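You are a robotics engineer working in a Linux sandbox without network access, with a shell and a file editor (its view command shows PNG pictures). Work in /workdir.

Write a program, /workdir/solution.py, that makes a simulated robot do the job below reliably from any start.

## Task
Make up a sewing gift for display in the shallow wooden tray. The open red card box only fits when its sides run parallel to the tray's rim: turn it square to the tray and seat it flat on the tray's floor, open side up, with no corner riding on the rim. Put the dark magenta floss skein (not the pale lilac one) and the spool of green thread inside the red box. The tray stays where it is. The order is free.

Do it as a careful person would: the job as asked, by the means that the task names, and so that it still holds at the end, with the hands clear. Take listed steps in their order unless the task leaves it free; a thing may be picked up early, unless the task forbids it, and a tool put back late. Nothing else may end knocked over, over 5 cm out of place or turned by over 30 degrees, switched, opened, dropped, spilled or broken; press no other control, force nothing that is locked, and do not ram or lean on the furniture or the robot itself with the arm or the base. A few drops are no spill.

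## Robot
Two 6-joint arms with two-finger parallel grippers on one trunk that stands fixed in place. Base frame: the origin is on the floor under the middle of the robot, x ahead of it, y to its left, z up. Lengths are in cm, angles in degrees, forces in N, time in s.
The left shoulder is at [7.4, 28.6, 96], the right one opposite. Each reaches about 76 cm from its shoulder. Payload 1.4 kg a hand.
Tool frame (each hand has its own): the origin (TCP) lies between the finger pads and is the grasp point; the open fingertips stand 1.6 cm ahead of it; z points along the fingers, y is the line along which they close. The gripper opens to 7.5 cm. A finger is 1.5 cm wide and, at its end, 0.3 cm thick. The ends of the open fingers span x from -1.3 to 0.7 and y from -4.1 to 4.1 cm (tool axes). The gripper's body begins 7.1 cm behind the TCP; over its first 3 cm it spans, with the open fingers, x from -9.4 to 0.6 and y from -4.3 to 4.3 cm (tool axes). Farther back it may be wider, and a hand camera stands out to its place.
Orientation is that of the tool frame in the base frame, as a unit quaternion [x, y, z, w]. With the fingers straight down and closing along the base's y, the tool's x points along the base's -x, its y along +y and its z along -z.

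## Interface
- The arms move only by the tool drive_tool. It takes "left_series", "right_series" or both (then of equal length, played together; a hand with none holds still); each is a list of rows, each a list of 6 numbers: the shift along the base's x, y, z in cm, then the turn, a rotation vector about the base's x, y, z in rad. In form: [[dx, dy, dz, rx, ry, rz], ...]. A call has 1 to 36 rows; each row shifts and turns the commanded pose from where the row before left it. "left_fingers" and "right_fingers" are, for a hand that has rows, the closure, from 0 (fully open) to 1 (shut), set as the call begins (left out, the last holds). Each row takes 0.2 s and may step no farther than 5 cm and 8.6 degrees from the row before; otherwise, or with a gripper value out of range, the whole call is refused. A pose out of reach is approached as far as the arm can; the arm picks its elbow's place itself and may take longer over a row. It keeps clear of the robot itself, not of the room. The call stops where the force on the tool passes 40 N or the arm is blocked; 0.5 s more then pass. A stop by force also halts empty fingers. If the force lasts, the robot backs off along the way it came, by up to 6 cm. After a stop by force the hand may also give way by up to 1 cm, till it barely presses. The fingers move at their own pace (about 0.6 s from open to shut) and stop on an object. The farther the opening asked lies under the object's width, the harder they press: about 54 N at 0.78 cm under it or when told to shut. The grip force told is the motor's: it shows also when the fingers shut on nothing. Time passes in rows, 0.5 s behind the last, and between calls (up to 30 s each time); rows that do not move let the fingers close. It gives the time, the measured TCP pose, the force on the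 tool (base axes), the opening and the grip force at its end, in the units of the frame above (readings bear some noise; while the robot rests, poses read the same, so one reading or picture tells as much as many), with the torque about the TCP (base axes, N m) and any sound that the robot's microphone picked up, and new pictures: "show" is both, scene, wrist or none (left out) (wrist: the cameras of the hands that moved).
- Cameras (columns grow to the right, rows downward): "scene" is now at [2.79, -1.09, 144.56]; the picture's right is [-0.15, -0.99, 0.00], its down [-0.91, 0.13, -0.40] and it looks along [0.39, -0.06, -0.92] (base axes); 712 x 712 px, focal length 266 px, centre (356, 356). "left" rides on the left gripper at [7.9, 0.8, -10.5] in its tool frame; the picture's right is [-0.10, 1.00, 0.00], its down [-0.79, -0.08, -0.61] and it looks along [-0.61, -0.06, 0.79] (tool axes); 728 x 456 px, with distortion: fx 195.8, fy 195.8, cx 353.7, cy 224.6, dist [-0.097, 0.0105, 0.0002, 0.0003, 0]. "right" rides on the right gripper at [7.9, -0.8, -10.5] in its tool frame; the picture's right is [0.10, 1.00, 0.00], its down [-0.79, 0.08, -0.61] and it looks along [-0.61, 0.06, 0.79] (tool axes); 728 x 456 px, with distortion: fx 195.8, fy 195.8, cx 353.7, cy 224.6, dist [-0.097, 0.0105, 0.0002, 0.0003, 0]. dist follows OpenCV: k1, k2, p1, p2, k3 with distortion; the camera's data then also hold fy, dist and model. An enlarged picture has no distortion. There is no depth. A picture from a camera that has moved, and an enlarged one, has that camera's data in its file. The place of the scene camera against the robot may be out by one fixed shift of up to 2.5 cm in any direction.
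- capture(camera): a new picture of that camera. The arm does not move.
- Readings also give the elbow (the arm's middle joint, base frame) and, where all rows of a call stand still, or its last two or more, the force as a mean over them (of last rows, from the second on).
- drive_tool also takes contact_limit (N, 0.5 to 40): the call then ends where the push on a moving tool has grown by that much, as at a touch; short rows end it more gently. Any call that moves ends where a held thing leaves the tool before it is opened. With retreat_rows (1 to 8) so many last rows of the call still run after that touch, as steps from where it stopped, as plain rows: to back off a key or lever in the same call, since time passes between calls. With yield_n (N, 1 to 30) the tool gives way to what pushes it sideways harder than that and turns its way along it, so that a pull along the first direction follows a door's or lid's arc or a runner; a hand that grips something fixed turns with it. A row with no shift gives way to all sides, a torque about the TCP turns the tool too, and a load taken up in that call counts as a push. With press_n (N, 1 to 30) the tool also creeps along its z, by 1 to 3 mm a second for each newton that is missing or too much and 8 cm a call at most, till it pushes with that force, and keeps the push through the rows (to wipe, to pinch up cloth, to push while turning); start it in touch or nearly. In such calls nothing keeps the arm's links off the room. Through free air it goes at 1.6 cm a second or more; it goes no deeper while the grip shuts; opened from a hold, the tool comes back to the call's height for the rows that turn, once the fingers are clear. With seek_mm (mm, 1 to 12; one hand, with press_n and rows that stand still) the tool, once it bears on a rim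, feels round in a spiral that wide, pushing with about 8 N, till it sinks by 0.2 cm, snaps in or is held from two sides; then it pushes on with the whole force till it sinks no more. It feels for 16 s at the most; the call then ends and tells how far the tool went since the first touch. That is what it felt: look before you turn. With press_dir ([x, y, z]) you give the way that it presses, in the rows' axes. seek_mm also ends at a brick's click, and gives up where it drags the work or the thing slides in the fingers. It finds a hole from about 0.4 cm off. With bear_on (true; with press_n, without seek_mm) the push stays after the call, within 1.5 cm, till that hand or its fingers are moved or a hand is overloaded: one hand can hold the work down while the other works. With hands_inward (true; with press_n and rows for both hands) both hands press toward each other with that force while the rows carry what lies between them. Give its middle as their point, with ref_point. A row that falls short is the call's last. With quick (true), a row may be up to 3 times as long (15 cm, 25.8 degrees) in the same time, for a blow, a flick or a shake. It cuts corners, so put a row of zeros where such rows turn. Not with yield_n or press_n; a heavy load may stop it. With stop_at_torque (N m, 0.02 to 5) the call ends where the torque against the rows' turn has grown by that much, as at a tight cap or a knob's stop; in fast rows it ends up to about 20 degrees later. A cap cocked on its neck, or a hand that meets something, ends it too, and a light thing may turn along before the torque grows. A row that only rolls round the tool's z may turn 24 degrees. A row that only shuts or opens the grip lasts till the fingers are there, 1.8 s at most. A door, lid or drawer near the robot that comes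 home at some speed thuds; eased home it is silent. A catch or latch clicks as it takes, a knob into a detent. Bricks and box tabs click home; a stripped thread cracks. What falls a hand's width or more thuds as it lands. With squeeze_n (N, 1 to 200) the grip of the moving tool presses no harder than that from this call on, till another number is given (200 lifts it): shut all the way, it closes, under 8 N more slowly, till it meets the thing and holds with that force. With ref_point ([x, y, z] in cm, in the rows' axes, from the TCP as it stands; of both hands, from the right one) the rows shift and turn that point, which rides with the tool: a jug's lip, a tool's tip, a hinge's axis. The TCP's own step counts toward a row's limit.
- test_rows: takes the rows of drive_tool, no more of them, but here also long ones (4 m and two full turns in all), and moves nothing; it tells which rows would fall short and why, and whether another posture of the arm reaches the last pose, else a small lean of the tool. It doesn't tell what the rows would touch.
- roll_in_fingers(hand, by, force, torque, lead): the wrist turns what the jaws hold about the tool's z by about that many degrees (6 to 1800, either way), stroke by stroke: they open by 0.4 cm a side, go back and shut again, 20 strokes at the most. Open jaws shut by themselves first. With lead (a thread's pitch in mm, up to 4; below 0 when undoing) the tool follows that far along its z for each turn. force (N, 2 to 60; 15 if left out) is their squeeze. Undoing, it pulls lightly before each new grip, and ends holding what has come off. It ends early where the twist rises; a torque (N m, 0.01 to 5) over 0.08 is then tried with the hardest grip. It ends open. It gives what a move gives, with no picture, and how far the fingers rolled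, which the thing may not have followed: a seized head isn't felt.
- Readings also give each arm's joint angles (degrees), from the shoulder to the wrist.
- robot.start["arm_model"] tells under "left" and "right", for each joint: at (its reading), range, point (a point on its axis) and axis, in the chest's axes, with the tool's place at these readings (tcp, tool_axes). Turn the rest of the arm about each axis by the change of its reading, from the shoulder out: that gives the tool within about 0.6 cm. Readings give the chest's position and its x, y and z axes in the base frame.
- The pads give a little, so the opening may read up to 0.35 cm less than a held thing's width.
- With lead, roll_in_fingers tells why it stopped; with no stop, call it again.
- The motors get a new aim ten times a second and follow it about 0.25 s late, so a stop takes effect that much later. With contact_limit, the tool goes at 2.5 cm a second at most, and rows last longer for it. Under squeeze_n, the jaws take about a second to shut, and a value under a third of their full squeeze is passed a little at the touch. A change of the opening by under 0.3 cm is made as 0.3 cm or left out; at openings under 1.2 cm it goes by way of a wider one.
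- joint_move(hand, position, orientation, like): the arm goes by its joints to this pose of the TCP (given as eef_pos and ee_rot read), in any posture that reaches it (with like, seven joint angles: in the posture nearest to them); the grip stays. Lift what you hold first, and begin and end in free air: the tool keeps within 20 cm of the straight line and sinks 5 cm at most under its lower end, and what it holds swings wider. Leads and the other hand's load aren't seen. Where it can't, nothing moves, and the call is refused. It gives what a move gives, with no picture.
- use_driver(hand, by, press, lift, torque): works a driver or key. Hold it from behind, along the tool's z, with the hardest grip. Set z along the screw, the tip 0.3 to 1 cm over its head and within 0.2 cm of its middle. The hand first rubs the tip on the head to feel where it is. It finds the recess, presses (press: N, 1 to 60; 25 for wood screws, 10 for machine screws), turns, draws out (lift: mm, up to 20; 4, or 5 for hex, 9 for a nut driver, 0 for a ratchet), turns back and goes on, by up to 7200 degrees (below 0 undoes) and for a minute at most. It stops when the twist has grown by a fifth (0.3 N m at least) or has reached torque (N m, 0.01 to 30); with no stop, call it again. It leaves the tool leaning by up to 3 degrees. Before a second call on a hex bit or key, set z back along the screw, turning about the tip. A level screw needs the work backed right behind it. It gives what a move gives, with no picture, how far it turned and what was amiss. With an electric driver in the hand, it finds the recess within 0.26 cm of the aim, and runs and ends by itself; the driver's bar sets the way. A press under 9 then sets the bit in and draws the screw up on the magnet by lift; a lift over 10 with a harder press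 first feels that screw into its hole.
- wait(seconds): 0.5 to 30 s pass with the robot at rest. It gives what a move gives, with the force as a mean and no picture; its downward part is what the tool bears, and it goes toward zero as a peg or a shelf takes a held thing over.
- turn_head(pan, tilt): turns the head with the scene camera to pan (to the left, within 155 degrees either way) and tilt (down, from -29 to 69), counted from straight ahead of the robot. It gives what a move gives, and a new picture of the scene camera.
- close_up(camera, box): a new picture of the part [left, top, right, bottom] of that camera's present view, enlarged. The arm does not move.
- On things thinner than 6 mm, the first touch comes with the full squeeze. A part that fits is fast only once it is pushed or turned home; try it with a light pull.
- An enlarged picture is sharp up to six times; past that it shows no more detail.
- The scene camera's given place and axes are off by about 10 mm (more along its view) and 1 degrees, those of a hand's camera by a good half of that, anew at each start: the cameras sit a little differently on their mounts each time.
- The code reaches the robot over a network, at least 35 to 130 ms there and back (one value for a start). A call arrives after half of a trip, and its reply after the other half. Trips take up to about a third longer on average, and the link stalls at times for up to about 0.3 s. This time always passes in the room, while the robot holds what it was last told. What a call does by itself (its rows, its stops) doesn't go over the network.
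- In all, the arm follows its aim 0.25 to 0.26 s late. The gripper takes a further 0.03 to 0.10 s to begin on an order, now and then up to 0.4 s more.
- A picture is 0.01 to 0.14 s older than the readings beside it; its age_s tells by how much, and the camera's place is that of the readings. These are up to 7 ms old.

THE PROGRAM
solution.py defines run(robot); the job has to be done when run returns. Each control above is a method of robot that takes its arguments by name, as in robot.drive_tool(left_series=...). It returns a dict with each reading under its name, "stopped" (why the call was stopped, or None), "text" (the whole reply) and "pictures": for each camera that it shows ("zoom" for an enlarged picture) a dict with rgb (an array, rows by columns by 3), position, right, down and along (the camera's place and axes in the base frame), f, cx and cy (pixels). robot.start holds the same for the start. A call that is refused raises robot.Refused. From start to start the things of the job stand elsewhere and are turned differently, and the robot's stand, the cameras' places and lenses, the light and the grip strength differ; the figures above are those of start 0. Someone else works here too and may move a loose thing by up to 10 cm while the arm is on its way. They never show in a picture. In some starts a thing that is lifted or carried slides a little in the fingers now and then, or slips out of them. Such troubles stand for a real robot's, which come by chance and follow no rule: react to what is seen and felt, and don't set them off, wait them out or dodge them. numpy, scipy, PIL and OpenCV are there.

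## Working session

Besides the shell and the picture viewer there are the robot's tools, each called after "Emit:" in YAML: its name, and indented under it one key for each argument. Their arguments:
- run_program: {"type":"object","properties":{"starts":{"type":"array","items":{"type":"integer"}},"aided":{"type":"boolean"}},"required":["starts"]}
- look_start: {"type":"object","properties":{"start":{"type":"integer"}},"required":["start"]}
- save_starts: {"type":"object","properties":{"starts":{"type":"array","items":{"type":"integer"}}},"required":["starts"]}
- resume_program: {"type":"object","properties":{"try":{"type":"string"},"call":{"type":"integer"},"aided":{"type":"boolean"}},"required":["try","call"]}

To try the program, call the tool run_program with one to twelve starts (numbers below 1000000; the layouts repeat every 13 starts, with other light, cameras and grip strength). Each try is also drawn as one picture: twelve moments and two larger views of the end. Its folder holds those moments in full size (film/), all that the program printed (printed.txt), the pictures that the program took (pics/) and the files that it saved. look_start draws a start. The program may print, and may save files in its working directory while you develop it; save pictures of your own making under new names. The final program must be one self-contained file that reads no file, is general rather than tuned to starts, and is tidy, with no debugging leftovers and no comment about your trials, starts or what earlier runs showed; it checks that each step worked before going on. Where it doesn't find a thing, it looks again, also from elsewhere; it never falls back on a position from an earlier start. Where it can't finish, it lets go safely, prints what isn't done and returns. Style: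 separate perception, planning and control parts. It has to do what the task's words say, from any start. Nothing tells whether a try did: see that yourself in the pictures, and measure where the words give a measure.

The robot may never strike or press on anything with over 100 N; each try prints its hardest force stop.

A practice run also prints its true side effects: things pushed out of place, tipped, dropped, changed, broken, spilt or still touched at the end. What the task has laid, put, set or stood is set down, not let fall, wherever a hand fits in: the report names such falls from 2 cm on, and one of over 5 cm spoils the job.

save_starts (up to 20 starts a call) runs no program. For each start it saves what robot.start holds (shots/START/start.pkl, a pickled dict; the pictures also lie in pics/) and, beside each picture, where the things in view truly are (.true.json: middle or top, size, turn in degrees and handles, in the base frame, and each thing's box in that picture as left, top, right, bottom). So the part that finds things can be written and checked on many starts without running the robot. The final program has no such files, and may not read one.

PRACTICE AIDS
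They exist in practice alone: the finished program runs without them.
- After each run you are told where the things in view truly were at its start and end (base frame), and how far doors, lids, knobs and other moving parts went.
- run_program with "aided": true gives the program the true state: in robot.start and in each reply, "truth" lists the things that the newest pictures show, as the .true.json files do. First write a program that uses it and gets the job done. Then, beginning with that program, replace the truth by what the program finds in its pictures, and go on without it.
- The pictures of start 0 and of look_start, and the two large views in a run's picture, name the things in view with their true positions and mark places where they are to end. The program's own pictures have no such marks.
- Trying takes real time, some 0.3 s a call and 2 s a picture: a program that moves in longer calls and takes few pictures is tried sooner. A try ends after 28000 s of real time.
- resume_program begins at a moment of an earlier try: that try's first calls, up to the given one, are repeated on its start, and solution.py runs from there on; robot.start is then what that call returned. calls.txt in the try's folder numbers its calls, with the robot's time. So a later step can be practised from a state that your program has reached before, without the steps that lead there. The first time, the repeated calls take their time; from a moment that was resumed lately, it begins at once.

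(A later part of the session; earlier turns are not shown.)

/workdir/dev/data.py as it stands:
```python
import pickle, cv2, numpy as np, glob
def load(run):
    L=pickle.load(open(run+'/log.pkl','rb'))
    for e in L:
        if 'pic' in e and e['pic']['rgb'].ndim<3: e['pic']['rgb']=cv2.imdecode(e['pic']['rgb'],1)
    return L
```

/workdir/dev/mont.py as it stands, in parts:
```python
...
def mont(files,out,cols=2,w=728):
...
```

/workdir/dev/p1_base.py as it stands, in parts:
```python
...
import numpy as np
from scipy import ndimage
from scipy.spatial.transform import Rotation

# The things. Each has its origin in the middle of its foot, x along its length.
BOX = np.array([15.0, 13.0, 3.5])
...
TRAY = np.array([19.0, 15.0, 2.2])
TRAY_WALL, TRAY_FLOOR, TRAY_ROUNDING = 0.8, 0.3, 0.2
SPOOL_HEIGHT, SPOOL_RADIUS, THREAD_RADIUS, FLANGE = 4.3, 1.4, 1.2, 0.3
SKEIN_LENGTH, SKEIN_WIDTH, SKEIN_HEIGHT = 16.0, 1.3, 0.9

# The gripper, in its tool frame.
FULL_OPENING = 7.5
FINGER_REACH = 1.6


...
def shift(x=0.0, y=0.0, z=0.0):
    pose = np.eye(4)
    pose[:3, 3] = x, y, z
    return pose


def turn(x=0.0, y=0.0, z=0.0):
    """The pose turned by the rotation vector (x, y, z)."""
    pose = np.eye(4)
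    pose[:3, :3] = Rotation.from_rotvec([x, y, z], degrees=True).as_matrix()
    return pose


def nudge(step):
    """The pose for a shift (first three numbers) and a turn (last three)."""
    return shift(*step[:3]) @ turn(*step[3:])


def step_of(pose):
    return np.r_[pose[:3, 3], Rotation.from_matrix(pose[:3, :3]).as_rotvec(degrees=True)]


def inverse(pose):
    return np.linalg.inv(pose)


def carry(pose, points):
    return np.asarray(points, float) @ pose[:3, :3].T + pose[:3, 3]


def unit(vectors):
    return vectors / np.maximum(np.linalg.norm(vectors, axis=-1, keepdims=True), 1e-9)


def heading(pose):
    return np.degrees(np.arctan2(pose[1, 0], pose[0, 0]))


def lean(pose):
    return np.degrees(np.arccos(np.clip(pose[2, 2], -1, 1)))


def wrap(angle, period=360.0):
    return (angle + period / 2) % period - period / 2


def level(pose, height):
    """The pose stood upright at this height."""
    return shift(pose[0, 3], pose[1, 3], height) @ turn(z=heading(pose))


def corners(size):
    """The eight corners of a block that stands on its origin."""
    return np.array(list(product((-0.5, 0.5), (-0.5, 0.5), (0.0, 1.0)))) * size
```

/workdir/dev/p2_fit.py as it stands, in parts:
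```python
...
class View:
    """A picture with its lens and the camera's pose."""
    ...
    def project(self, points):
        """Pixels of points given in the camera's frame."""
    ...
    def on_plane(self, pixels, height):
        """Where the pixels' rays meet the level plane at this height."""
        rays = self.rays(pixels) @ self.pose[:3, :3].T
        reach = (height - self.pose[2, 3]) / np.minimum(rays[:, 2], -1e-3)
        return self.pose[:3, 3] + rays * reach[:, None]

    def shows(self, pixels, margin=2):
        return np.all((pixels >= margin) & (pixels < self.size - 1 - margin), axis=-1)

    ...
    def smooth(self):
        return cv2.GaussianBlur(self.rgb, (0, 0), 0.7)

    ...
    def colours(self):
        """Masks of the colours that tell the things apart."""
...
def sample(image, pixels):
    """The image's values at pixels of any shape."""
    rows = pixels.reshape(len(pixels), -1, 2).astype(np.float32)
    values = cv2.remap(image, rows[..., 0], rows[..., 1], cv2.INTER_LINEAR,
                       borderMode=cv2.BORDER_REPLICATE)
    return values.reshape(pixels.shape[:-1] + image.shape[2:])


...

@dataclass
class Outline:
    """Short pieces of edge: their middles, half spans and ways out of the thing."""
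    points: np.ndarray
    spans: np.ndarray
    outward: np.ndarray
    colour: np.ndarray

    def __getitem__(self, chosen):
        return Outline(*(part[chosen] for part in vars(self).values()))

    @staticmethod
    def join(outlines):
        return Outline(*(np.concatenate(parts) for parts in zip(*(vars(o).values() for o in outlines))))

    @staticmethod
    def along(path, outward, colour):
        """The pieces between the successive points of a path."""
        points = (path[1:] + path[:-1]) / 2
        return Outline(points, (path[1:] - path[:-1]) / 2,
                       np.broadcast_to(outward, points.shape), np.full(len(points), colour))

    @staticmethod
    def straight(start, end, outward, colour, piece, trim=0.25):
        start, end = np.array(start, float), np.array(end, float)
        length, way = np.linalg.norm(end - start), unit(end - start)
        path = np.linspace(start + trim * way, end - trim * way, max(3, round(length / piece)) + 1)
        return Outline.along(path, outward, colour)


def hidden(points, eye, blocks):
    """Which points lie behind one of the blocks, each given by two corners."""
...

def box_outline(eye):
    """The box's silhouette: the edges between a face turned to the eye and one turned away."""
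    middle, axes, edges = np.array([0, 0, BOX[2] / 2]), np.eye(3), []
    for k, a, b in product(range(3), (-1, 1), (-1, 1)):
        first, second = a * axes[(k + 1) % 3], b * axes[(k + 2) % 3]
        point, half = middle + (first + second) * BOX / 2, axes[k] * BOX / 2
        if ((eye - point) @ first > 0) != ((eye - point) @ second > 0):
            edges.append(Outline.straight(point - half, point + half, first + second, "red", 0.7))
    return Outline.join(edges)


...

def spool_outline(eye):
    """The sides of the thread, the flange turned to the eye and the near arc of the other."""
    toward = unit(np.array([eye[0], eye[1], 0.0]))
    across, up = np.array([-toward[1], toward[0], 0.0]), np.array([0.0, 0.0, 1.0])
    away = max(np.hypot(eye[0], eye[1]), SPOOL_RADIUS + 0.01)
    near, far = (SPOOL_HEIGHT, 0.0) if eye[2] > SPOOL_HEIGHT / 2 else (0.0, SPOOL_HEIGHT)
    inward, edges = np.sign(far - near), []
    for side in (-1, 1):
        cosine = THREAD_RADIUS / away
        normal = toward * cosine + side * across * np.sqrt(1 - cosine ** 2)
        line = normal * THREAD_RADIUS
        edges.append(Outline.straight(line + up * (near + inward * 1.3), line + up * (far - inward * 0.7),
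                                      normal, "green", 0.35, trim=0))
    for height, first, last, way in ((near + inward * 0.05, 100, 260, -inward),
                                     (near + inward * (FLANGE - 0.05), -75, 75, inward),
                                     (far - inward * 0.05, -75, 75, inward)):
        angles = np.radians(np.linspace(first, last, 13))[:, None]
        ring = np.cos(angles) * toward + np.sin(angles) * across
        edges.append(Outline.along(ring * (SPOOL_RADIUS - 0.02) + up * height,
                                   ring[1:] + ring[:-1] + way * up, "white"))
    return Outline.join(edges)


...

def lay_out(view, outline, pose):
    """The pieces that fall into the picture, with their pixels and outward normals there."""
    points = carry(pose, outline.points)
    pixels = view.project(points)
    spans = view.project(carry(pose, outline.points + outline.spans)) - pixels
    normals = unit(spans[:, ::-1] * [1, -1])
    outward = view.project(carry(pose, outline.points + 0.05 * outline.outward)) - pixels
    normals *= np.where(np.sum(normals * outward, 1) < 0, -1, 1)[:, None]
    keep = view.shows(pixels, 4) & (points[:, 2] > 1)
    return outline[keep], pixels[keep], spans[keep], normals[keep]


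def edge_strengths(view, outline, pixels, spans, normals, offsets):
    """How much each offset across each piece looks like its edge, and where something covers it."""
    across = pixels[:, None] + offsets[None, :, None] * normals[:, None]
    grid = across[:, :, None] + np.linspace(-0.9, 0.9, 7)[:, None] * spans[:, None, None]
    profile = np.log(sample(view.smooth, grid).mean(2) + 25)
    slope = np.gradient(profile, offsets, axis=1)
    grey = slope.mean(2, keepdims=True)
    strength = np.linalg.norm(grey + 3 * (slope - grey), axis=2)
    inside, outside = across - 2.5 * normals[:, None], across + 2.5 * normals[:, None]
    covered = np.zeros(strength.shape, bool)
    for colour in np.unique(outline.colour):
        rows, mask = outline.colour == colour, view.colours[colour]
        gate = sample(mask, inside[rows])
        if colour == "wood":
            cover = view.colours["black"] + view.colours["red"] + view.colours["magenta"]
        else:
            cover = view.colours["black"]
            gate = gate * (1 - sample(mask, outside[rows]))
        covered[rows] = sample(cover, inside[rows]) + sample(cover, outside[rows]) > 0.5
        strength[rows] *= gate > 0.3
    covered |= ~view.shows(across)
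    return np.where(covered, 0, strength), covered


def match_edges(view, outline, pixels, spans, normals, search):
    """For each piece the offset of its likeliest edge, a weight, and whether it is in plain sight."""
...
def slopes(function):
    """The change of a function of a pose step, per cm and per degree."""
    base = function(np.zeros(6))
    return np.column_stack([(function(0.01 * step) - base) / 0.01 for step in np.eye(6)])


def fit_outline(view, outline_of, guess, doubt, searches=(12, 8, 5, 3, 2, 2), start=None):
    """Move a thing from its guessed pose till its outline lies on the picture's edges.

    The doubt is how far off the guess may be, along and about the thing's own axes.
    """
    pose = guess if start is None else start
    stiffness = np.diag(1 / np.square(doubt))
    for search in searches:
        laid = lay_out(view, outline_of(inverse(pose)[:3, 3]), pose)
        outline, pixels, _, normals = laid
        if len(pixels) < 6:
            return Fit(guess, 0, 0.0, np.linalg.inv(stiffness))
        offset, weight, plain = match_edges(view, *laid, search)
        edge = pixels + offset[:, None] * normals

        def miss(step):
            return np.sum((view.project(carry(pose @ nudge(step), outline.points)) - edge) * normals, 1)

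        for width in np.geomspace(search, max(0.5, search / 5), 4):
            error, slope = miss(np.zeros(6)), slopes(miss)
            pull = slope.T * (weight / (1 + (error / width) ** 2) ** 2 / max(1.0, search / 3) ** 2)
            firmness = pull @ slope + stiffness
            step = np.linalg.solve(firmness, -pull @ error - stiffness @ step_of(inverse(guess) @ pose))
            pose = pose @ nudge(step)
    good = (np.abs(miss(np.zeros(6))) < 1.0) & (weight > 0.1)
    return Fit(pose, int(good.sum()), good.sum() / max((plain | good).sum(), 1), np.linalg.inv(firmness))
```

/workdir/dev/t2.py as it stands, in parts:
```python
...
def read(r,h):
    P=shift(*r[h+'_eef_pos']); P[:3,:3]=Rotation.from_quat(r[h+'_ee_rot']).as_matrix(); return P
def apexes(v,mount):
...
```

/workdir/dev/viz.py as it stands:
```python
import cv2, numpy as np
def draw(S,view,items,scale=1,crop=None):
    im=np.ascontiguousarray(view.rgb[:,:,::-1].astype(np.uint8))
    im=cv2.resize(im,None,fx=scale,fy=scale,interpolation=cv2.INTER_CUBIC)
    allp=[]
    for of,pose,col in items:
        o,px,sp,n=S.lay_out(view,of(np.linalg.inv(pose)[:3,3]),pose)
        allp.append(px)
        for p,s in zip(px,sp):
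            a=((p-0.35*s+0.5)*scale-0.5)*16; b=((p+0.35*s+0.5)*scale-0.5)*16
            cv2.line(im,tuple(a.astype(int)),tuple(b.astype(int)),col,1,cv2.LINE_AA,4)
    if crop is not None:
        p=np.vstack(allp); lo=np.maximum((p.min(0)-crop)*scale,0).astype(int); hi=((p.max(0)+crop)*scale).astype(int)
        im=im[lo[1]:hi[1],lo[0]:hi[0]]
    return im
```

```bash
cd /workdir; cat >> dev/t2.py <<'EOF'
print('----')
L=load('/workdir/runs/005_start15')
e=L[0]; v=View(e['pic']); mount=inverse(read(e['read'],'right'))@v.pose
a=apexes(v,mount); a=[p/np.hypot(p[0],p[2]) for p in a]; D=(7.5+0.34)/(a[1][1]-a[0][1])
apex_cam=carry(inverse(mount),[mount[:3,3]+p*D for p in a]).mean(0)
t=e['truth']['red gift box']; B=shift(*t['centre'][:2],76)@turn(z=t['yaw'])
for e in L:
    if e['tag']!='right low': continue
    v=View(e['pic']); f=fit_outline(v,box_outline,inverse(v.pose)@B,[4,4,4,6,6,6],(60,40,25,12,8,5,3,2,2))
    cam=B@inverse(f.pose); R=read(e['read'],'right')
    print(f.matched,round(f.share,2),'read',R[:3,3],'apex by cam',carry(cam,apex_cam),'apex by read',carry(R,[0.7,0,1.0]),'rot',step_of(cam@inverse(v.pose))[3:],np.sqrt(np.diag(f.spread)))
EOF
python3 dev/t2.py | sed -n '/----/,$p'
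```

```text
----
67 0.91 read [ 41.81 -42.16  79.68] apex by cam [ 41.69 -42.99  78.83] apex by read [ 41.48 -42.16  78.5 ] rot [-2.76 -3.24  0.97] [0.11 0.05 0.05 0.29 0.27 0.27]
67 0.92 read [ 42.21 -42.17  79.57] apex by cam [ 42.06 -43.01  78.68] apex by read [ 41.91 -42.18  78.39] rot [-2.73 -3.38  0.85] [0.12 0.06 0.06 0.3  0.27 0.26]
59 0.84 read [ 42.2  -42.22  77.94] apex by cam [ 42.   -43.03  77.15] apex by read [ 41.89 -42.23  76.76] rot [-2.96 -3.23  0.92] [0.16 0.07 0.06 0.31 0.32 0.34]
54 0.81 read [ 42.15 -42.16  77.19] apex by cam [ 41.95 -42.97  76.37] apex by read [ 41.84 -42.17  76.01] rot [-2.94 -3.28  0.89] [0.19 0.08 0.07 0.31 0.34 0.33]
```

```bash
cd /workdir; cat > dev/p4_arm.py <<'EOF'
# ----------------------------------------------------------------------------
# Planning: the arm
# ----------------------------------------------------------------------------

def tool_pose(point, facing=0.0, tilt=0.0, roll=0.0):
    """The tool pointing down, its camera looking along `facing`, its fingers tilted that way."""
    return shift(*point) @ turn(z=facing) @ turn(x=roll) @ turn(y=180 - tilt)


def between(start, end, part):
    """The pose part of the way from start to end."""
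    rotation = step_of(end @ inverse(start))[3:]
    pose = turn(*(part * rotation)) @ start
    pose[:3, 3] = start[:3, 3] + part * (end[:3, 3] - start[:3, 3])
    return pose


class Arm:
    """Kinematics of an arm: a swivel, three hinges in one plane, a wrist yaw and a roll."""

    def __init__(self, model, chest):
        used = [i for i, axis in enumerate(model["axis"]) if np.any(axis)]
        self.points = np.array(model["point"])[used] + chest
        self.axes = unit(np.array(model["axis"])[used])
        self.limits = np.array(model["range"])[used] - np.array(model["at"])[used, None]
        self.home = shift(*(np.array(model["tcp"]) + chest))
        self.home[:3, :3] = Rotation.from_matrix(np.transpose(model["tool_axes"])).as_matrix()
        points, axes = self.points, self.axes
        along = np.linalg.lstsq(np.column_stack([axes[4], -axes[5]]), points[5] - points[4], rcond=None)[0]
        wrist = points[4] + along[0] * axes[4]
        self.wrist = carry(inverse(self.home), wrist)
        self.shoulder = np.linalg.norm((points[1] - points[0])[:2])
        self.links = np.linalg.norm([points[2] - points[1], points[3] - points[2], wrist - points[3]], axis=1)
        side = axes[1] * np.sign(np.cross(wrist - points[0], axes[1])[2])
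        self.signs = np.sign([axes[0, 2], axes[1] @ side, axes[2] @ side, axes[3] @ side,
                              axes[4] @ np.cross(self.home[:3, 2], side), axes[5] @ self.home[:3, 2]])
        self.at_home = self._solve(self.home)[0]

    def _solve(self, poses):
        """The six angles of tool poses, and how much more the elbow could stretch."""
        upper, fore, last = self.links
        wrist = poses[..., :3, :3] @ self.wrist + poses[..., :3, 3]
        x, y = wrist[..., 0] - self.points[0, 0], wrist[..., 1] - self.points[0, 1]
        swivel = np.arctan2(y, x)
        side = np.stack([-np.sin(swivel), np.cos(swivel), 0 * swivel], -1)
        tool_x, tool_y, tool_z = (poses[..., :3, k] for k in range(3))
        dip = np.arctan2(-tool_z[..., 2], tool_z[..., 0] * np.cos(swivel) + tool_z[..., 1] * np.sin(swivel))
        out = np.hypot(x, y) - self.shoulder - last * np.cos(dip)
        up = wrist[..., 2] - self.points[1, 2] + last * np.sin(dip)
        span = np.hypot(out, up)
        elbow = np.arccos(np.clip((span ** 2 - upper ** 2 - fore ** 2) / (2 * upper * fore), -1, 1))
        lift = -np.arctan2(up, out) - np.arctan2(fore * np.sin(elbow), upper + fore * np.cos(elbow))
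        yaw = np.arcsin(np.clip(np.sum(tool_z * side, -1), -1, 1))
        roll = np.arctan2(np.sum(tool_x * side, -1), np.sum(tool_y * side, -1))
        return np.degrees(np.stack([swivel, lift, elbow, dip - lift - elbow, yaw, roll], -1)), upper + fore - span

    def joints(self, poses):
        """Joint angles of tool poses, counted from those at the start."""
        return self.signs * (self._solve(poses)[0] - self.at_home)

    def pose(self, joints):
        pose = np.eye(4)
        for point, axis, angle in zip(self.points, self.axes, joints):
            pose = pose @ shift(*point) @ turn(*(angle * axis)) @ shift(*-point)
        return pose @ self.home

    def room(self, poses):
        """How far within reach tool poses are, in cm; four degrees of a joint count as one."""
        angles, stretch = self._solve(poses)
        joints = self.signs * (angles - self.at_home)
        spare = np.minimum(joints - self.limits[:, 0], self.limits[:, 1] - joints).min(-1)
        return np.minimum(stretch, spare / 4)


EOF
cat dev/p1_base.py dev/p2_fit.py dev/p4_arm.py > dev/sol.py
cat > dev/t3.py <<'EOF'
import sys,re; sys.path.insert(0,'/workdir/dev')
from data import *; from sol import *
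np.set_printoptions(precision=2, suppress=True, linewidth=160)
s=pickle.load(open('/workdir/shots/0/start.pkl','rb'))
for h in ('left','right'):
    a=Arm(s['arm_model'][h],np.array(s['chest position'])); print(a.signs,a.links,a.wrist)
    P=tool_pose([45,5,80],30,20,5); q=a.joints(P); print(q,step_of(inverse(P)@a.pose(q)),a.room(P))
prev=None
for l in open('/workdir/runs/002_start0/printed.txt'):
    m=re.match(r'go t (\S+) p \[(.*?)\] err \[(.*?)\] rot err \[(.*?)\]',l)
    if not m: continue
    p,e,r=[np.array(x.split(),float) for x in m.groups()[1:]]
    C=tool_pose(p-e,0,20); M=turn(*r)@C; M[:3,3]=p
    qc,qm=a.joints(C),a.joints(M)
    if prev is not None and np.abs(qm-prev).max()>0.2: print('lag',qc-qm,'moved',qm-prev)
    prev=qm
EOF
python3 dev/t3.py
```

```text
[-1.  1.  1.  1.  1. -1.] [26.4  25.23  7.4 ] [ -4.4    0.   -16.63]
[ -8.45  35.28 -13.42 -25.76  20.    20.1 ] [0. 0. 0. 0. 0. 0.] 6.40602356059609
[ 1.  1.  1.  1. -1.  1.] [26.4  25.23  7.4 ] [ -4.4    0.   -16.63]
[ 29.04  48.47 -31.43 -37.75  -0.59   0.09] [-0.  0. -0. -0.  0.  0.] 4.960431163204142
lag [ 0.22  0.59 -0.46 -0.43  0.3   0.16] moved [-0.01  0.24  0.01 -0.02 -0.14 -0.09]
lag [ 0.22  0.33 -0.41 -0.47  0.29  0.06] moved [-0.    0.47 -0.31  0.09  0.02  0.11]
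lag [ 0.22  0.31 -0.34 -0.28  0.29  0.06] moved [ 0.    0.23 -0.34 -0.15 -0.    0.  ]
lag [ 0.01  0.24 -0.25 -0.19  0.11 -0.01] moved [ 0.15  0.49 -0.61  0.01  0.15  0.01]
lag [ 0.01  0.25 -0.2  -0.13  0.11 -0.01] moved [-0.    0.21 -0.31 -0.01  0.    0.  ]
lag [ 0.06 -1.    0.82 -0.38  0.13  0.03] moved [-0.02  0.04  0.22  0.1  -0.01 -0.02]
lag [-0.01 -1.05  0.82 -0.31  0.11 -0.03] moved [ 0.03 -0.32  0.47 -0.15  0.01  0.03]
lag [ 0.12 -0.86  0.49 -0.17  0.17  0.2 ] moved [ 0.04 -0.19  0.33 -0.14 -0.01 -0.07]
lag [ 0.15 -0.83  0.49 -0.21  0.2   0.35] moved [ 0.24 -0.02  0.01  0.02  0.06  0.1 ]
lag [ 0.08 -0.88  0.53 -0.2   0.18  0.29] moved [ 0.23  0.05 -0.04 -0.01  0.08  0.22]
lag [ 0.18 -0.83  0.47 -0.19  0.24  0.49] moved [ 0.23 -0.04  0.05 -0.01  0.08  0.22]
lag [-0.   -0.7   0.55 -0.39  0.17  0.32] moved [ 0.02 -0.14 -0.07  0.2   0.01  0.02]
lag [-0.34 -0.62  0.43 -0.35 -0.09 -0.21] moved [-0.25 -0.03  0.01  0.02 -0.08 -0.24]
lag [-0.17 -0.58  0.37 -0.34 -0.17 -0.14] moved [-0.5  -0.04  0.05 -0.01 -0.04 -0.38]
lag [-0.27 -0.42  0.77 -0.65 -0.32 -0.21] moved [ 0.06 -0.05  0.06 -0.26  0.16  0.14]
lag [-0.05  0.49  0.49 -0.47 -0.13 -0.03] moved [  0.12  11.72   2.39 -14.92  -0.08   0.13]
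lag [ 0.01 -0.42  1.58 -1.01  0.19 -0.01] moved [ 28.31  29.9  -54.66  27.38   9.03  26.89]
```

```bash
cd /workdir; python3 - <<'EOF'
import re
s=open('dev/p2_fit.py').read()
s=s.replace('''    @staticmethod
    def join(outlines):''','''    def moved(self, pose):
        axes = pose[:3, :3].T
        return Outline(carry(pose, self.points), self.spans @ axes, self.outward @ axes, self.colour)

    @staticmethod
    def join(outlines):''')
a=s.index('def box_outline'); b=s.index('def spool_outline')
s=s[:a]+'''def walls(size, thickness, inset=0.0):
    """The four walls of an open box as blocks, each given by two corners."""
    blocks = []
    for k, side in product((0, 1), (-1, 1)):
        ends = np.array([-size / 2 + inset, size / 2 - inset])
        ends[:, k] = side * (size[k] / 2 - thickness + inset), side * (size[k] / 2 - inset)
        ends[:, 2] = 0, size[2] - inset
        blocks.append((ends.min(0), ends.max(0)))
    return blocks


def behind(outline_of, pose, blocks):
    """The outline less what the blocks hide; `pose` is the thing's pose among the blocks."""
    def visible(eye):
        outline = outline_of(eye)
        return outline[~hidden(carry(pose, outline.points), carry(pose, eye), blocks)]
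    return visible


def box_outline(eye):
    """The box's silhouette, and the lit top edge of each wall turned to the eye."""
    middle, axes, edges = np.array([0, 0, BOX[2] / 2]), np.eye(3), []
    for k, a, b in product(range(3), (-1, 1), (-1, 1)):
        first, second = a * axes[(k + 1) % 3], b * axes[(k + 2) % 3]
        out = first + second
        point, half = middle + out * BOX / 2, axes[k] * BOX / 2
        seen = [(eye - point) @ face > 0 for face in (first, second)]
        if seen[0] != seen[1]:
            edges.append(Outline.straight(point - half, point + half, out, "red", 0.7))
        elif all(seen) and out[2] > 0 and (eye - point) @ (out * [1, 1, 0]) > 3:
            edges.append(Outline.straight(point - half, point + half, -axes[2], "lip", 0.7))
    return Outline.join(edges)


def tray_outline(eye):
    """The brows of the rounded rim, and the foot of each side turned to the eye."""
    up, edges = np.array([0.0, 0.0, 1.0]), []
    for k, side in product((0, 1), (-1, 1)):
        out, way = side * np.eye(3)[k], np.eye(3)[1 - k]
        outer, inner = TRAY[k] / 2, TRAY[k] / 2 - TRAY_WALL
        half = way * (TRAY[1 - k] / 2 - TRAY_WALL)
        for face, place in ((out, outer), (-out, inner)):
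            axis = out * place - face * TRAY_ROUNDING + up * (TRAY[2] - TRAY_ROUNDING)
            normal = unit(np.cross(way, eye - axis))
            normal = normal * np.sign(normal @ (face + up))
            if normal @ face > 0 and normal @ up > 0:
                brow = axis + normal * TRAY_ROUNDING
                edges.append(Outline.straight(brow - half, brow + half, normal, "wood", 1.2))
        foot = out * (outer - 0.04) + up * 0.04
        if (eye - foot) @ out > 0:
            edges.append(Outline.straight(foot - half, foot + half, out - up, "wood", 1.2))
    outline = Outline.join(edges)
    return outline[~hidden(outline.points, eye, walls(TRAY, TRAY_WALL, 0.17))]


'''+s[b:]
a=s.index('    covered = np.zeros(strength.shape, bool)'); b=s.index('    covered |= ~view.shows(across)')
s=s[:a]+'''    covered, masks = np.zeros(strength.shape, bool), view.colours
    for colour in np.unique(outline.colour):
        rows, cover = outline.colour == colour, masks["black"]
        if colour == "lip":
            gate = sample(masks["red"], outside[rows]) * (grey[rows, :, 0] < 0)
        elif colour == "wood":
            gate = sample(masks["wood"], inside[rows])
            cover = cover + masks["red"] + masks["magenta"]
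        else:
            gate = sample(masks[colour], inside[rows]) * (1 - sample(masks[colour], outside[rows]))
        covered[rows] = sample(cover, inside[rows]) + sample(cover, outside[rows]) > 0.5
        strength[rows] *= gate > 0.3
'''+s[b:]
a=s.index('@dataclass\nclass Fit'); b=s.index('def lay_out')
s=s[:a]+'''@dataclass
class Fit:
    """A pose, how many pieces of outline the picture bears out, and their share of those in sight."""
    pose: np.ndarray
    matched: int
    share: float

    def good(self, matched, share=0.6):
        return self.matched >= matched and self.share >= share


'''+s[b:]
a=s.index('def fit_outline')
s=s[:a]+'''def fit_outline(view, outline_of, guess, doubt, search, start=None):
    """Move a thing from its guessed pose in the world till its outline lies on the picture's edges.

    `doubt` is how far off the guess may be along and about the thing's own axes, and
    `search` how many pixels to each side the edges are first looked for.
    """
    pose = inverse(view.pose) @ (guess if start is None else start)
    guess = inverse(view.pose) @ guess
    stiffness = np.diag(1 / np.square(doubt))
    for reach in [*np.geomspace(search, 2.5, 2 + round(np.log2(search))), 2]:
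        laid = lay_out(view, outline_of(inverse(pose)[:3, 3]), pose)
        outline, pixels, _, normals = laid
        if len(pixels) < 6:
            return Fit(view.pose @ guess, 0, 0.0)
        offset, weight, plain = match_edges(view, *laid, reach)
        edge = pixels + offset[:, None] * normals

        def miss(step):
            return np.sum((view.project(carry(pose @ nudge(step), outline.points)) - edge) * normals, 1)

        slope = slopes(miss)
        for width in np.geomspace(reach, max(0.6, reach / 5), 4):
            error = miss(np.zeros(6))
            pull = slope.T * (weight / (1 + (error / width) ** 2) ** 2 / max(1.0, reach / 3) ** 2)
            drift = step_of(inverse(guess) @ pose)
            pose = pose @ nudge(np.linalg.solve(pull @ slope + stiffness, -pull @ error - stiffness @ drift))
    good = (np.abs(miss(np.zeros(6))) < 1.0) & (weight > 0.1)
    return Fit(view.pose @ pose, int(good.sum()), good.sum() / max((plain | good).sum(), 1))


def best_fit(fits):
    return max(fits, key=lambda fit: fit.matched * fit.share, default=Fit(np.eye(4), 0, 0.0))


'''
open('dev/p2_fit.py','w').write(s)
s=open('dev/p1_base.py').read()
s=s.replace("from scipy import ndimage\n","from scipy import ndimage\nfrom scipy.optimize import least_squares\n")
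s=s.replace("FINGER_REACH = 1.6\n","""FINGER_END = np.array([0.05, 0.0, 1.42])    # middle of the edge that ends a finger
FINGER_CORNER = np.array([0.65, 0.17, 0.85])  # as the hand camera sees it; y counts from the pad
""")
open('dev/p1_base.py','w').write(s)
EOF
cat > dev/p3_find.py <<'EOF'
# ----------------------------------------------------------------------------
# Perception: finding the things
# ----------------------------------------------------------------------------

def blobs(mask, least):
    """The pixels of each patch of a mask that has at least so many, largest first."""
    count, labels, stats, _ = cv2.connectedComponentsWithStats((mask > 0.5).astype(np.uint8))
    large = sorted((k for k in range(1, count) if stats[k, 4] >= least), key=lambda k: -stats[k, 4])
    return [np.argwhere(labels == k)[:, ::-1] for k in large]


def in_work_area(points):
    """Whether points of the bench lie where a hand could get at them."""
    (near, far), (right, left) = WORK_AREA
    x, y = points[..., 0], points[..., 1]
    return (x > near) & (x < far) & (y > right) & (y < left)


def guess_box(view):
    """A rough pose of the box: the one whose corners span the same as the largest red patch."""
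    patches = blobs(view.colours["red"], 400)
    if not patches:
        return None
    angles = np.radians(np.arange(0, 360, 10))
    ways = np.stack([np.cos(angles), np.sin(angles)])
    extent = (patches[0] @ ways).max(0) + 0.5
    depth = view.focal[0] * np.sqrt(BOX[0] * BOX[1] / len(patches[0]))
    middle = carry(view.pose, view.rays(patches[0].mean(0))[0] * depth) - [0, 0, BOX[2] / 2]
    results = []
    for angle in range(0, 180, 45):
        start = shift(*middle) @ turn(z=angle)

        def miss(step):
            span = (view.pixels(carry(start @ nudge(step), corners(BOX))) @ ways).max(0)
            return np.r_[span - extent, step[3:5] / 2]

        result = least_squares(miss, np.zeros(6), diff_step=None, max_nfev=25)
        results.append((result.cost, start @ nudge(result.x)))
    return min(results, key=lambda result: result[0])[1]


def fit_box(view, guess, doubt, search, tray=None, start=None):
    """Fit the box, leaving out what the tray's rim hides of it."""
    outline = box_outline
    if tray is not None:
        outline = behind(box_outline, inverse(tray) @ guess, walls(TRAY + [0, 0, 0.15], TRAY_WALL))
    return fit_outline(view, outline, guess, doubt, search, start)


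def guess_trays(view, bench, count=4):
    """Likely poses of the tray: rectangles of wooden edges in a plan view of the rim's height."""
    scale, height = 5.0, bench + TRAY[2] - TRAY_ROUNDING
    centre = np.mean(WORK_AREA, axis=1)
    half = np.hypot(*np.diff(WORK_AREA)[:, 0]) / 2
    steps = np.arange(-half, half, 1 / scale)
    plan = np.stack([*np.meshgrid(steps, steps, indexing="ij"), np.zeros((len(steps),) * 2)], -1)
    shade = np.log(view.smooth + 25)
    shade = 3 * shade - 2 * shade.mean(2, keepdims=True)
    found = []
    for angle in np.arange(0, 90, 2.5):
        frame = shift(*centre, height) @ turn(z=angle)
        points = carry(frame, plan)
        pixels = view.pixels(points)
        image, wood = sample(shade, pixels), sample(view.colours["wood"], pixels)
        for quarter in (0, 1):
            size = TRAY[[quarter, 1 - quarter]]
            score = in_work_area(points).astype(np.float32)
            for k in (0, 1):
                length = round((size[1 - k] - 2 * TRAY_WALL) * scale)
                edge = ndimage.uniform_filter1d(np.gradient(image, axis=k), length // 2, axis=1 - k)
                edge = ndimage.uniform_filter1d(np.minimum(np.linalg.norm(edge, axis=2), 0.2), length // 2, axis=1 - k)
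                edge = ndimage.maximum_filter1d(edge, 2, axis=k)
                rim = ndimage.uniform_filter1d(wood, length, axis=1 - k)
                for side in (-1, 1):
                    outer, middle, inner = (round(side * scale * (size[k] / 2 - part * TRAY_WALL)) for part in (0, 0.5, 1))
                    score *= (np.roll(edge, outer, k) + np.roll(edge, inner, k)) * np.roll(rim, middle, k) ** 2
            best = np.unravel_index(score.argmax(), score.shape)
            found.append((score[best], shift(*points[best][:2], bench) @ turn(z=angle + 90 * quarter)))
    poses = []
    for _, pose in sorted(found, key=lambda item: -item[0]):
        if all(np.linalg.norm(pose[:2, 3] - other[:2, 3]) > 1.5
               or abs(wrap(heading(pose) - heading(other), 180)) > 8 for other in poses):
            poses.append(pose)
    return poses[:count]


def around(pose, distance):
    """The pose and its six neighbours, as starts for a fit among faint and look-alike edges."""
    return [pose] + [shift(*(side * distance * axis)) @ pose for axis in np.eye(3) for side in (-1, 1)]


def fit_tray(view, guess, doubt, search):
    return best_fit(fit_outline(view, tray_outline, guess, doubt, search, start) for start in around(guess, 0.4))


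def guess_spools(view, bench):
    """Where green patches of the thread's size are."""
    places = []
    for patch in blobs(view.colours["green"], 12):
        points = view.on_plane(patch, bench + SPOOL_RADIUS)
        place = points.mean(0)
        if in_work_area(place) and 0.9 < np.linalg.norm(points - place, axis=1).max() < 5:
            places.append(place)
    return places


def lying_spool(middle, angle):
    return shift(*middle) @ turn(z=angle) @ turn(y=90) @ shift(z=-SPOOL_HEIGHT / 2)


def fit_spool(view, place, floor):
    """Fit the spool near a place, standing on the floor's height or else lying on it."""
    pixel = view.pixels(place)[None]
    search = 1.0 * view.focal[0] / np.linalg.norm(place - view.pose[:3, 3])
    foot = shift(*view.on_plane(pixel, floor + 1.3)[0, :2], floor)
    standing = fit_outline(view, spool_outline, foot, [2, 2, 0.2, 1, 1, 0.1], search)
    if standing.good(25, 0.75):
        return standing
    middle = view.on_plane(pixel, floor + SPOOL_RADIUS)[0]
    lying = [fit_outline(view, spool_outline, lying_spool(middle, angle), [0.2, 2, 2, 20, 2, 0.1], search)
             for angle in range(0, 180, 20)]
    return best_fit([standing, *lying])


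def magenta_points(view, height):
    """The deep magenta pixels, as points on a level plane; pale lilac is left out."""
    mask = cv2.morphologyEx(view.colours["magenta"], cv2.MORPH_OPEN, np.ones((2, 2)), anchor=(0, 0))
    patches = [patch for patch in blobs(mask, 6)
               if np.median(view.smooth[patch[:, 1], patch[:, 0]] @ [0, -MAGENTA_DEPTH, 1]) > 0]
    return view.on_plane(np.concatenate(patches), height) if patches else np.zeros((0, 3))


def strand(points):
    """The pose of the middle of a row of points, with x along it, and its length."""
    near = np.ones(len(points), bool)
    for width in (2.0, 1.2, 1.0):
        middle = points[near].mean(0)
        way = np.linalg.svd((points[near] - middle)[:, :2], full_matrices=False)[2][0]
        across = np.abs((points - middle)[:, :2] @ [-way[1], way[0]])
        near = across <= max(width, np.percentile(across, 30))
    low, high = np.percentile((points[near] - middle)[:, :2] @ way, [0.2, 99.8])
    pose = shift(*middle) @ turn(z=np.degrees(np.arctan2(way[1], way[0]))) @ shift((low + high) / 2)
    return pose, high - low, near.mean()


def find_skein(view, floor):
    """The pose of the skein that lies in full view at the floor's height, or None."""
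    points = magenta_points(view, floor + SKEIN_HEIGHT / 2)
    points = points[in_work_area(points)]
    if len(points) < 30:
        return None
    cells = np.round((points[:, :2] - points[:, :2].min(0)) * 2).astype(int)
    grid = np.zeros(cells.max(0) + 1, bool)
    grid[tuple(cells.T)] = True
    groups = ndimage.label(ndimage.maximum_filter(grid, 8))[0][tuple(cells.T)]
    for group in np.argsort(-np.bincount(groups))[:3]:
        if np.sum(groups == group) >= 30:
            pose, length, straight = strand(points[groups == group])
            if abs(length - SKEIN_LENGTH) < 3 and straight > 0.8:
                return level(pose, floor)
    return None


def track_skein(view, guess):
    """The skein's pose near a guess, reckoned from the end nearer to the camera, or None."""
    points = carry(inverse(guess), magenta_points(view, guess[2, 3] + SKEIN_HEIGHT / 2))
    points = points[(np.abs(points[:, 0]) < SKEIN_LENGTH / 2 + 4) & (np.abs(points[:, 1]) < 3.5)]
    if len(points) < 40:
        return None
    pose, length, _ = strand(points * [1, 1, 0])
    pose = guess @ pose @ turn(z=180 * (pose[0, 0] < 0))
    if length < 4:
        return None
    toward = np.sign(carry(inverse(pose), view.pose[:3, 3])[0])
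    return pose @ shift(toward * (length - SKEIN_LENGTH) / 2)


def sight(view, landmarks, pivot, doubt, search, scatter=0.0):
    """Fit the camera's pose to things of known pose, given as pairs of outline and pose.

    `doubt` is how far the camera may be shifted, and turned about the pivot.
    """
    frame = shift(*pivot)
    placed = [(outline_of, inverse(frame) @ pose) for outline_of, pose in landmarks]

    def outline(eye):
        return Outline.join([of(carry(inverse(pose), eye)).moved(pose) for of, pose in placed])

    starts = around(frame, scatter) if scatter else [frame]
    fit = best_fit(fit_outline(view, outline, frame, np.repeat(doubt, 3), search, start) for start in starts)
    return Fit(frame @ inverse(fit.pose) @ view.pose, fit.matched, fit.share)


def camera_from_fingers(view, camera, opening):
    """The hand camera's pose in the tool frame, put right by where it sees the fingertips."""
    mask = cv2.morphologyEx(view.colours["black"], cv2.MORPH_OPEN, np.ones((3, 3)))
    fingers = blobs(mask, 3000)
    if len(fingers) != 2:
        return None
    tips = []
    for finger in fingers:
        rays = view.rays(finger) @ camera[:3, :3].T
        rise = np.arctan2(rays[:, 2], -rays[:, 0])
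        tip = unit(rays[rise > rise.max() - 0.004]).mean(0)
        tips.append(tip / np.hypot(tip[0], tip[2]))
    first, second = sorted(tips, key=lambda tip: tip[1])
    distance = (opening + 2 * FINGER_CORNER[1]) / (second[1] - first[1])
    better = camera.copy()
    better[:3, 3] = FINGER_CORNER * [1, 0, 1] - distance * (first + second) / 2
    askew = distance * np.linalg.norm((second - first)[[0, 2]])
    return better if askew < 0.25 and np.linalg.norm(better[:3, 3] - camera[:3, 3]) < 3.5 else None


EOF
python3 - <<'EOF'
s=open('/workdir/dev/p1_base.py').read()
s=s.replace("# The gripper, in its tool frame.","""MAGENTA_DEPTH = 1.8  # the least ratio of blue to green in the dark skein

# The part of the bench that is searched: x from, to and y from, to.
WORK_AREA = np.array([[28.0, 76.0], [-56.0, 56.0]])

# The gripper, in its tool frame.""")
open('/workdir/dev/p1_base.py','w').write(s)
s=open('/workdir/dev/viz.py').read()
s=s.replace("    for of,pose,col in items:\n","    for of,pose,col in items:\n        pose=np.linalg.inv(view.pose)@pose\n")
open('/workdir/dev/viz.py','w').write(s)
EOF
cat dev/p[1-4]_*.py > dev/sol.py
cat > dev/t4.py <<'EOF'
import sys,time; sys.path.insert(0,'/workdir/dev')
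from data import *; import sol as S; from sol import *; from viz import draw; from mont import mont
np.set_printoptions(precision=2, suppress=True, linewidth=160)
def tp(T,n): t=T[n]; return shift(t['centre'][0],t['centre'][1],76)@turn(z=t['yaw'])
ims=[]
for run in sorted(glob.glob('/workdir/runs/004_*')):
    L=load(run); T=L[0]['truth']; t0=time.time()
    wide,vb,vt,vs=[View(e['pic']) for e in L[:4]]
    g=guess_box(wide); f=fit_box(vb,g,[5,5,5,5,5,10],16); bench=f.pose[2,3]
    t1=time.time(); gs=guess_trays(wide,bench); t2=time.time()
    fs=[fit_outline(wide,tray_outline,p,[1,1,0.7,1.5,1.5,4],4) for p in gs]
    ft=fit_tray(vt,best_fit(fs).pose,[1,1,1,2,2,3],5)
    rel=step_of(inverse(ft.pose)@f.pose); tr=step_of(inverse(tp(T,'floss tray'))@tp(T,'red gift box'))
    print(run[-7:],'box',f.matched,round(f.share,2),'guess err',step_of(inverse(g)@f.pose),'trays',[(x.matched,round(x.share,2)) for x in fs],'tray',ft.matched,round(ft.share,2),'t %.1f %.1f'%(t1-t0,t2-t1))
    print('   box in tray',rel[:3],'true',tr[:3],'tilt',(inverse(ft.pose)@f.pose)[:2,2]*57.3,'yaw err %.2f'%wrap(heading(inverse(ft.pose)@f.pose)-tr[5],180))
    C=tp(T,'floss tray')@turn(z=180*(abs(wrap(heading(ft.pose)-T['floss tray']['yaw']))>90))@inverse(ft.pose)
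    for v in (wide,vb,vt,vs): v.pose=C@v.pose
    sk=find_skein(wide,76); sk2=find_skein(vs,76); pts=magenta_points(vs,76.45); pts=pts[in_work_area(pts)]
    print('   skein',sk[:2,3],sk2[:2,3],T['magenta floss skein']['centre'],'yaw %.1f'%wrap(heading(sk2)-T['magenta floss skein']['yaw'],180),'len %.2f'%strand(pts)[1],'spools',guess_spools(wide,76),T['thread spool']['centre'])
    ims.append(draw(S,vt,[(tray_outline,C@ft.pose,(0,255,0))],1,20))
    for p in guess_spools(wide,76):
        for v in (vb,vt):
            if v.shows(v.pixels(p),40):
                q=fit_spool(v,p,76); print('   spool',q.matched,round(q.share,2),q.pose[:3,3],lean(q.pose)); sp=draw(S,v,[(spool_outline,q.pose,(0,0,255))],4,15)
mont(ims[:5]+[sp],'/workdir/tmp/a.png',3,480)
EOF
python3 dev/t4.py
```

```text
start13 box 126 0.97 guess err [ 0.47  0.47  0.83 -1.9   0.44 -0.11] trays [(50, np.float64(0.78)), (30, np.float64(0.47)), (27, np.float64(0.42)), (34, np.float64(0.56))] tray 59 0.92 t 0.5 8.9
   box in tray [-27.84   7.     0.07] true [27.7 -7.6  0. ] tilt [-0.56 -4.31] yaw err 0.62Traceback (most recent call last):
  File "/workdir/dev/t4.py", line 19, in <module>
    print('   skein',sk[:2,3],sk2[:2,3],T['magenta floss skein']['centre'],'yaw %.1f'%wrap(heading(sk2)-T['magenta floss skein']['yaw'],180),'len %.2f'%strand(pts)[1],'spools',guess_spools(wide,76),T['thread spool']['centre'])
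                     ~~^^^^^^
TypeError: 'NoneType' object is not subscriptable
```

View /workdir/tmp/a.png

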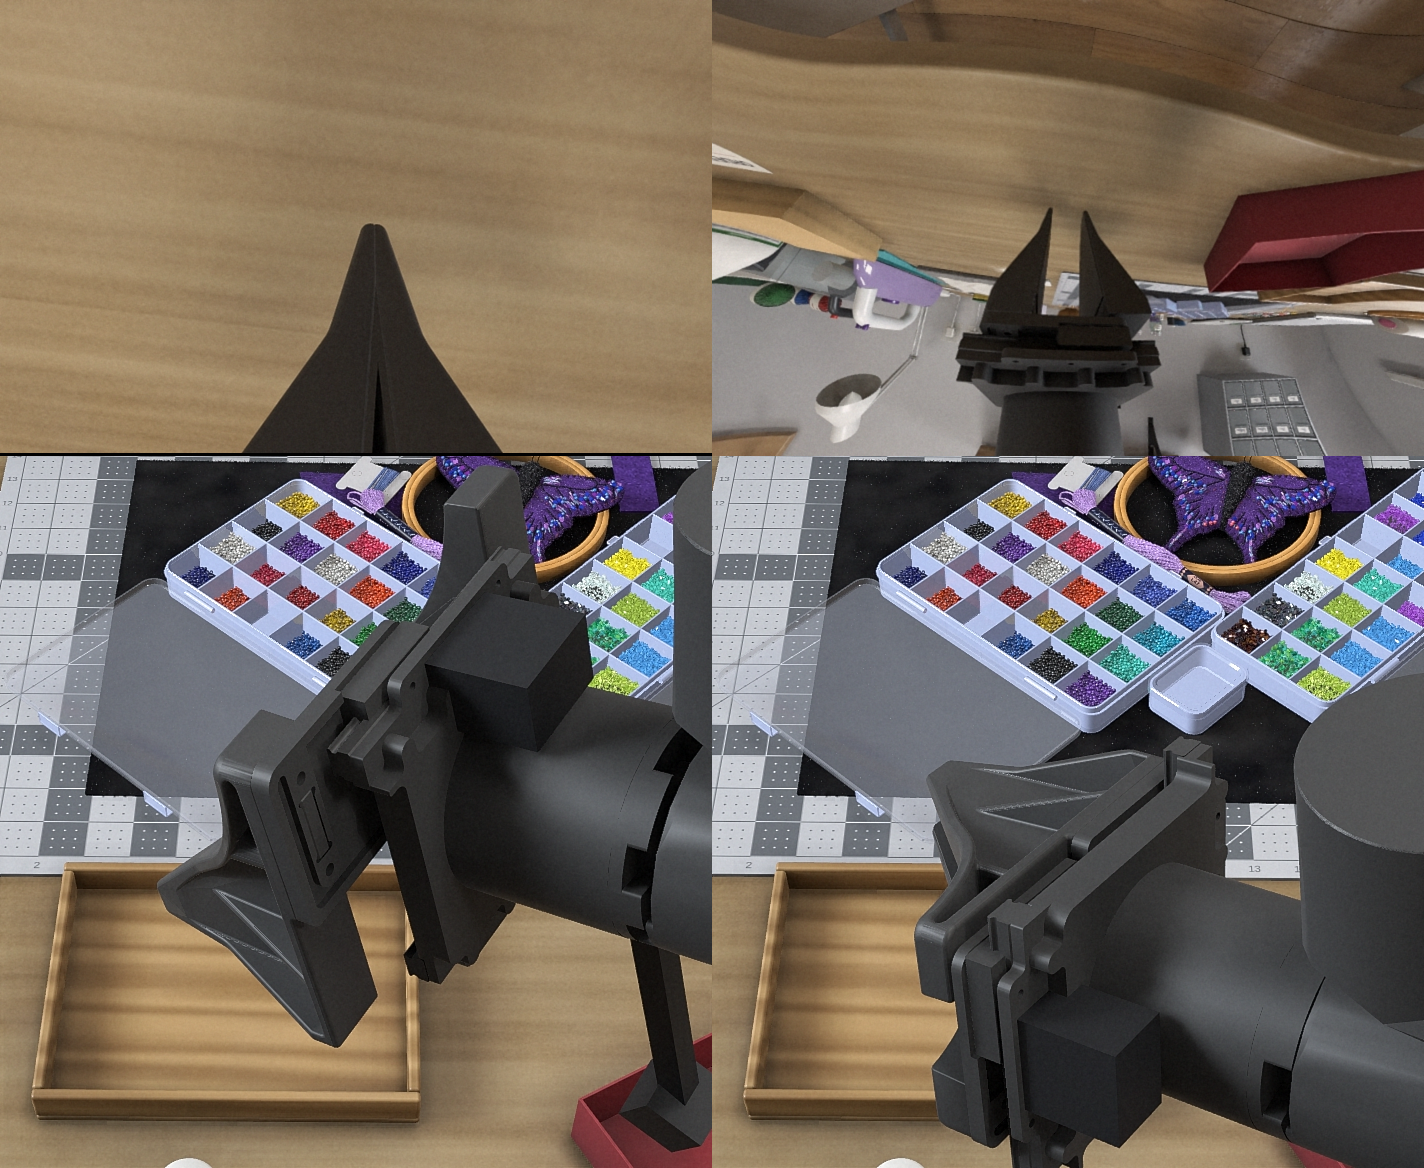

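```bash
cd /workdir; cat > dev/t5.py <<'EOF'
import sys,time; sys.path.insert(0,'/workdir/dev')
from data import *; import sol as S; from sol import *; from viz import draw; from mont import mont
np.set_printoptions(precision=2, suppress=True, linewidth=160)
def tp(T,n): t=T[n]; return shift(t['centre'][0],t['centre'][1],76)@turn(z=t['yaw'])
ims=[]
for run in sorted(glob.glob('/workdir/runs/004_*')):
    L=load(run); T=L[0]['truth']
    wide,vb,vt,vs=[View(e['pic']) for e in L[:4]]
    f=fit_box(vb,tp(T,'red gift box'),[5,5,5,5,5,10],60); C=tp(T,'red gift box')@inverse(f.pose)
    for v in (wide,vb,vt,vs): v.pose=C@v.pose
    ft=fit_tray(vt,tp(T,'floss tray'),[1,1,0.1,0.2,0.2,2],8)
    print(run[-7:],ft.matched,round(ft.share,2),step_of(inverse(tp(T,'floss tray'))@ft.pose))
    ims.append(draw(S,vt,[(tray_outline,ft.pose,(0,255,0))],2,14))
    for v in (wide,vs):
        c=v.pixels(np.array(T['magenta floss skein']['centre'])); 
        ps=[p for p in blobs(v.colours['magenta'],6) if np.linalg.norm(p.mean(0)-c)<v.focal[0]*0.12]
        print('    ',[(len(p),np.median(v.smooth[p[:,1],p[:,0]],0).astype(int).tolist()) for p in ps[:4]])
mont(ims[:4],'/workdir/tmp/a.png',2,760)
EOF
python3 dev/t5.py
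```

```text
start13 49 0.77 [-0.1   0.19 -0.06  0.04  0.06 -0.21]
     [(160, [151, 87, 162]), (118, [144, 81, 154]), (87, [144, 77, 159])]
     [(2820, [148, 80, 164]), (2168, [151, 80, 166]), (1465, [149, 76, 165]), (81, [104, 64, 107])]
start14 48 0.66 [-0.16 -0.25  0.09 -0.06  0.15 -0.74]
     [(176, [131, 80, 150]), (118, [128, 75, 144]), (86, [130, 73, 145])]
     [(3254, [130, 73, 149]), (2418, [133, 74, 153]), (1578, [132, 70, 152]), (101, [96, 60, 102])]
start15 51 0.8 [-0.13 -0.19  0.06 -0.19  0.08  0.38]
     [(174, [142, 86, 158]), (119, [141, 85, 159]), (79, [128, 72, 144])]
     [(3194, [135, 78, 153]), (2302, [142, 80, 159]), (1480, [135, 73, 154]), (67, [103, 66, 107])]
start16 61 0.95 [ 0.01 -0.47  0.17  0.45  0.03 -0.55]
     [(104, [120, 72, 145]), (98, [124, 70, 149]), (80, [130, 80, 152])]
     [(2027, [130, 71, 159]), (1928, [122, 65, 150]), (1515, [134, 75, 165]), (22, [172, 122, 188])]
start17 50 0.82 [-0.66  0.04  0.09 -0.   -0.44 -0.43]
     [(116, [134, 86, 152]), (112, [135, 84, 158]), (107, [144, 89, 166])]
     [(2242, [136, 82, 160]), (2103, [130, 76, 154]), (1794, [141, 83, 167]), (10, [116, 83, 128])]
start19 47 0.75 [ 0.   -0.11  0.05 -0.02 -0.05 -0.42]
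     [(135, [128, 81, 153]), (106, [128, 82, 148]), (80, [134, 78, 158])]
     [(3004, [130, 76, 158]), (2467, [131, 75, 159]), (1675, [135, 75, 164]), (16, [177, 127, 192])]
```

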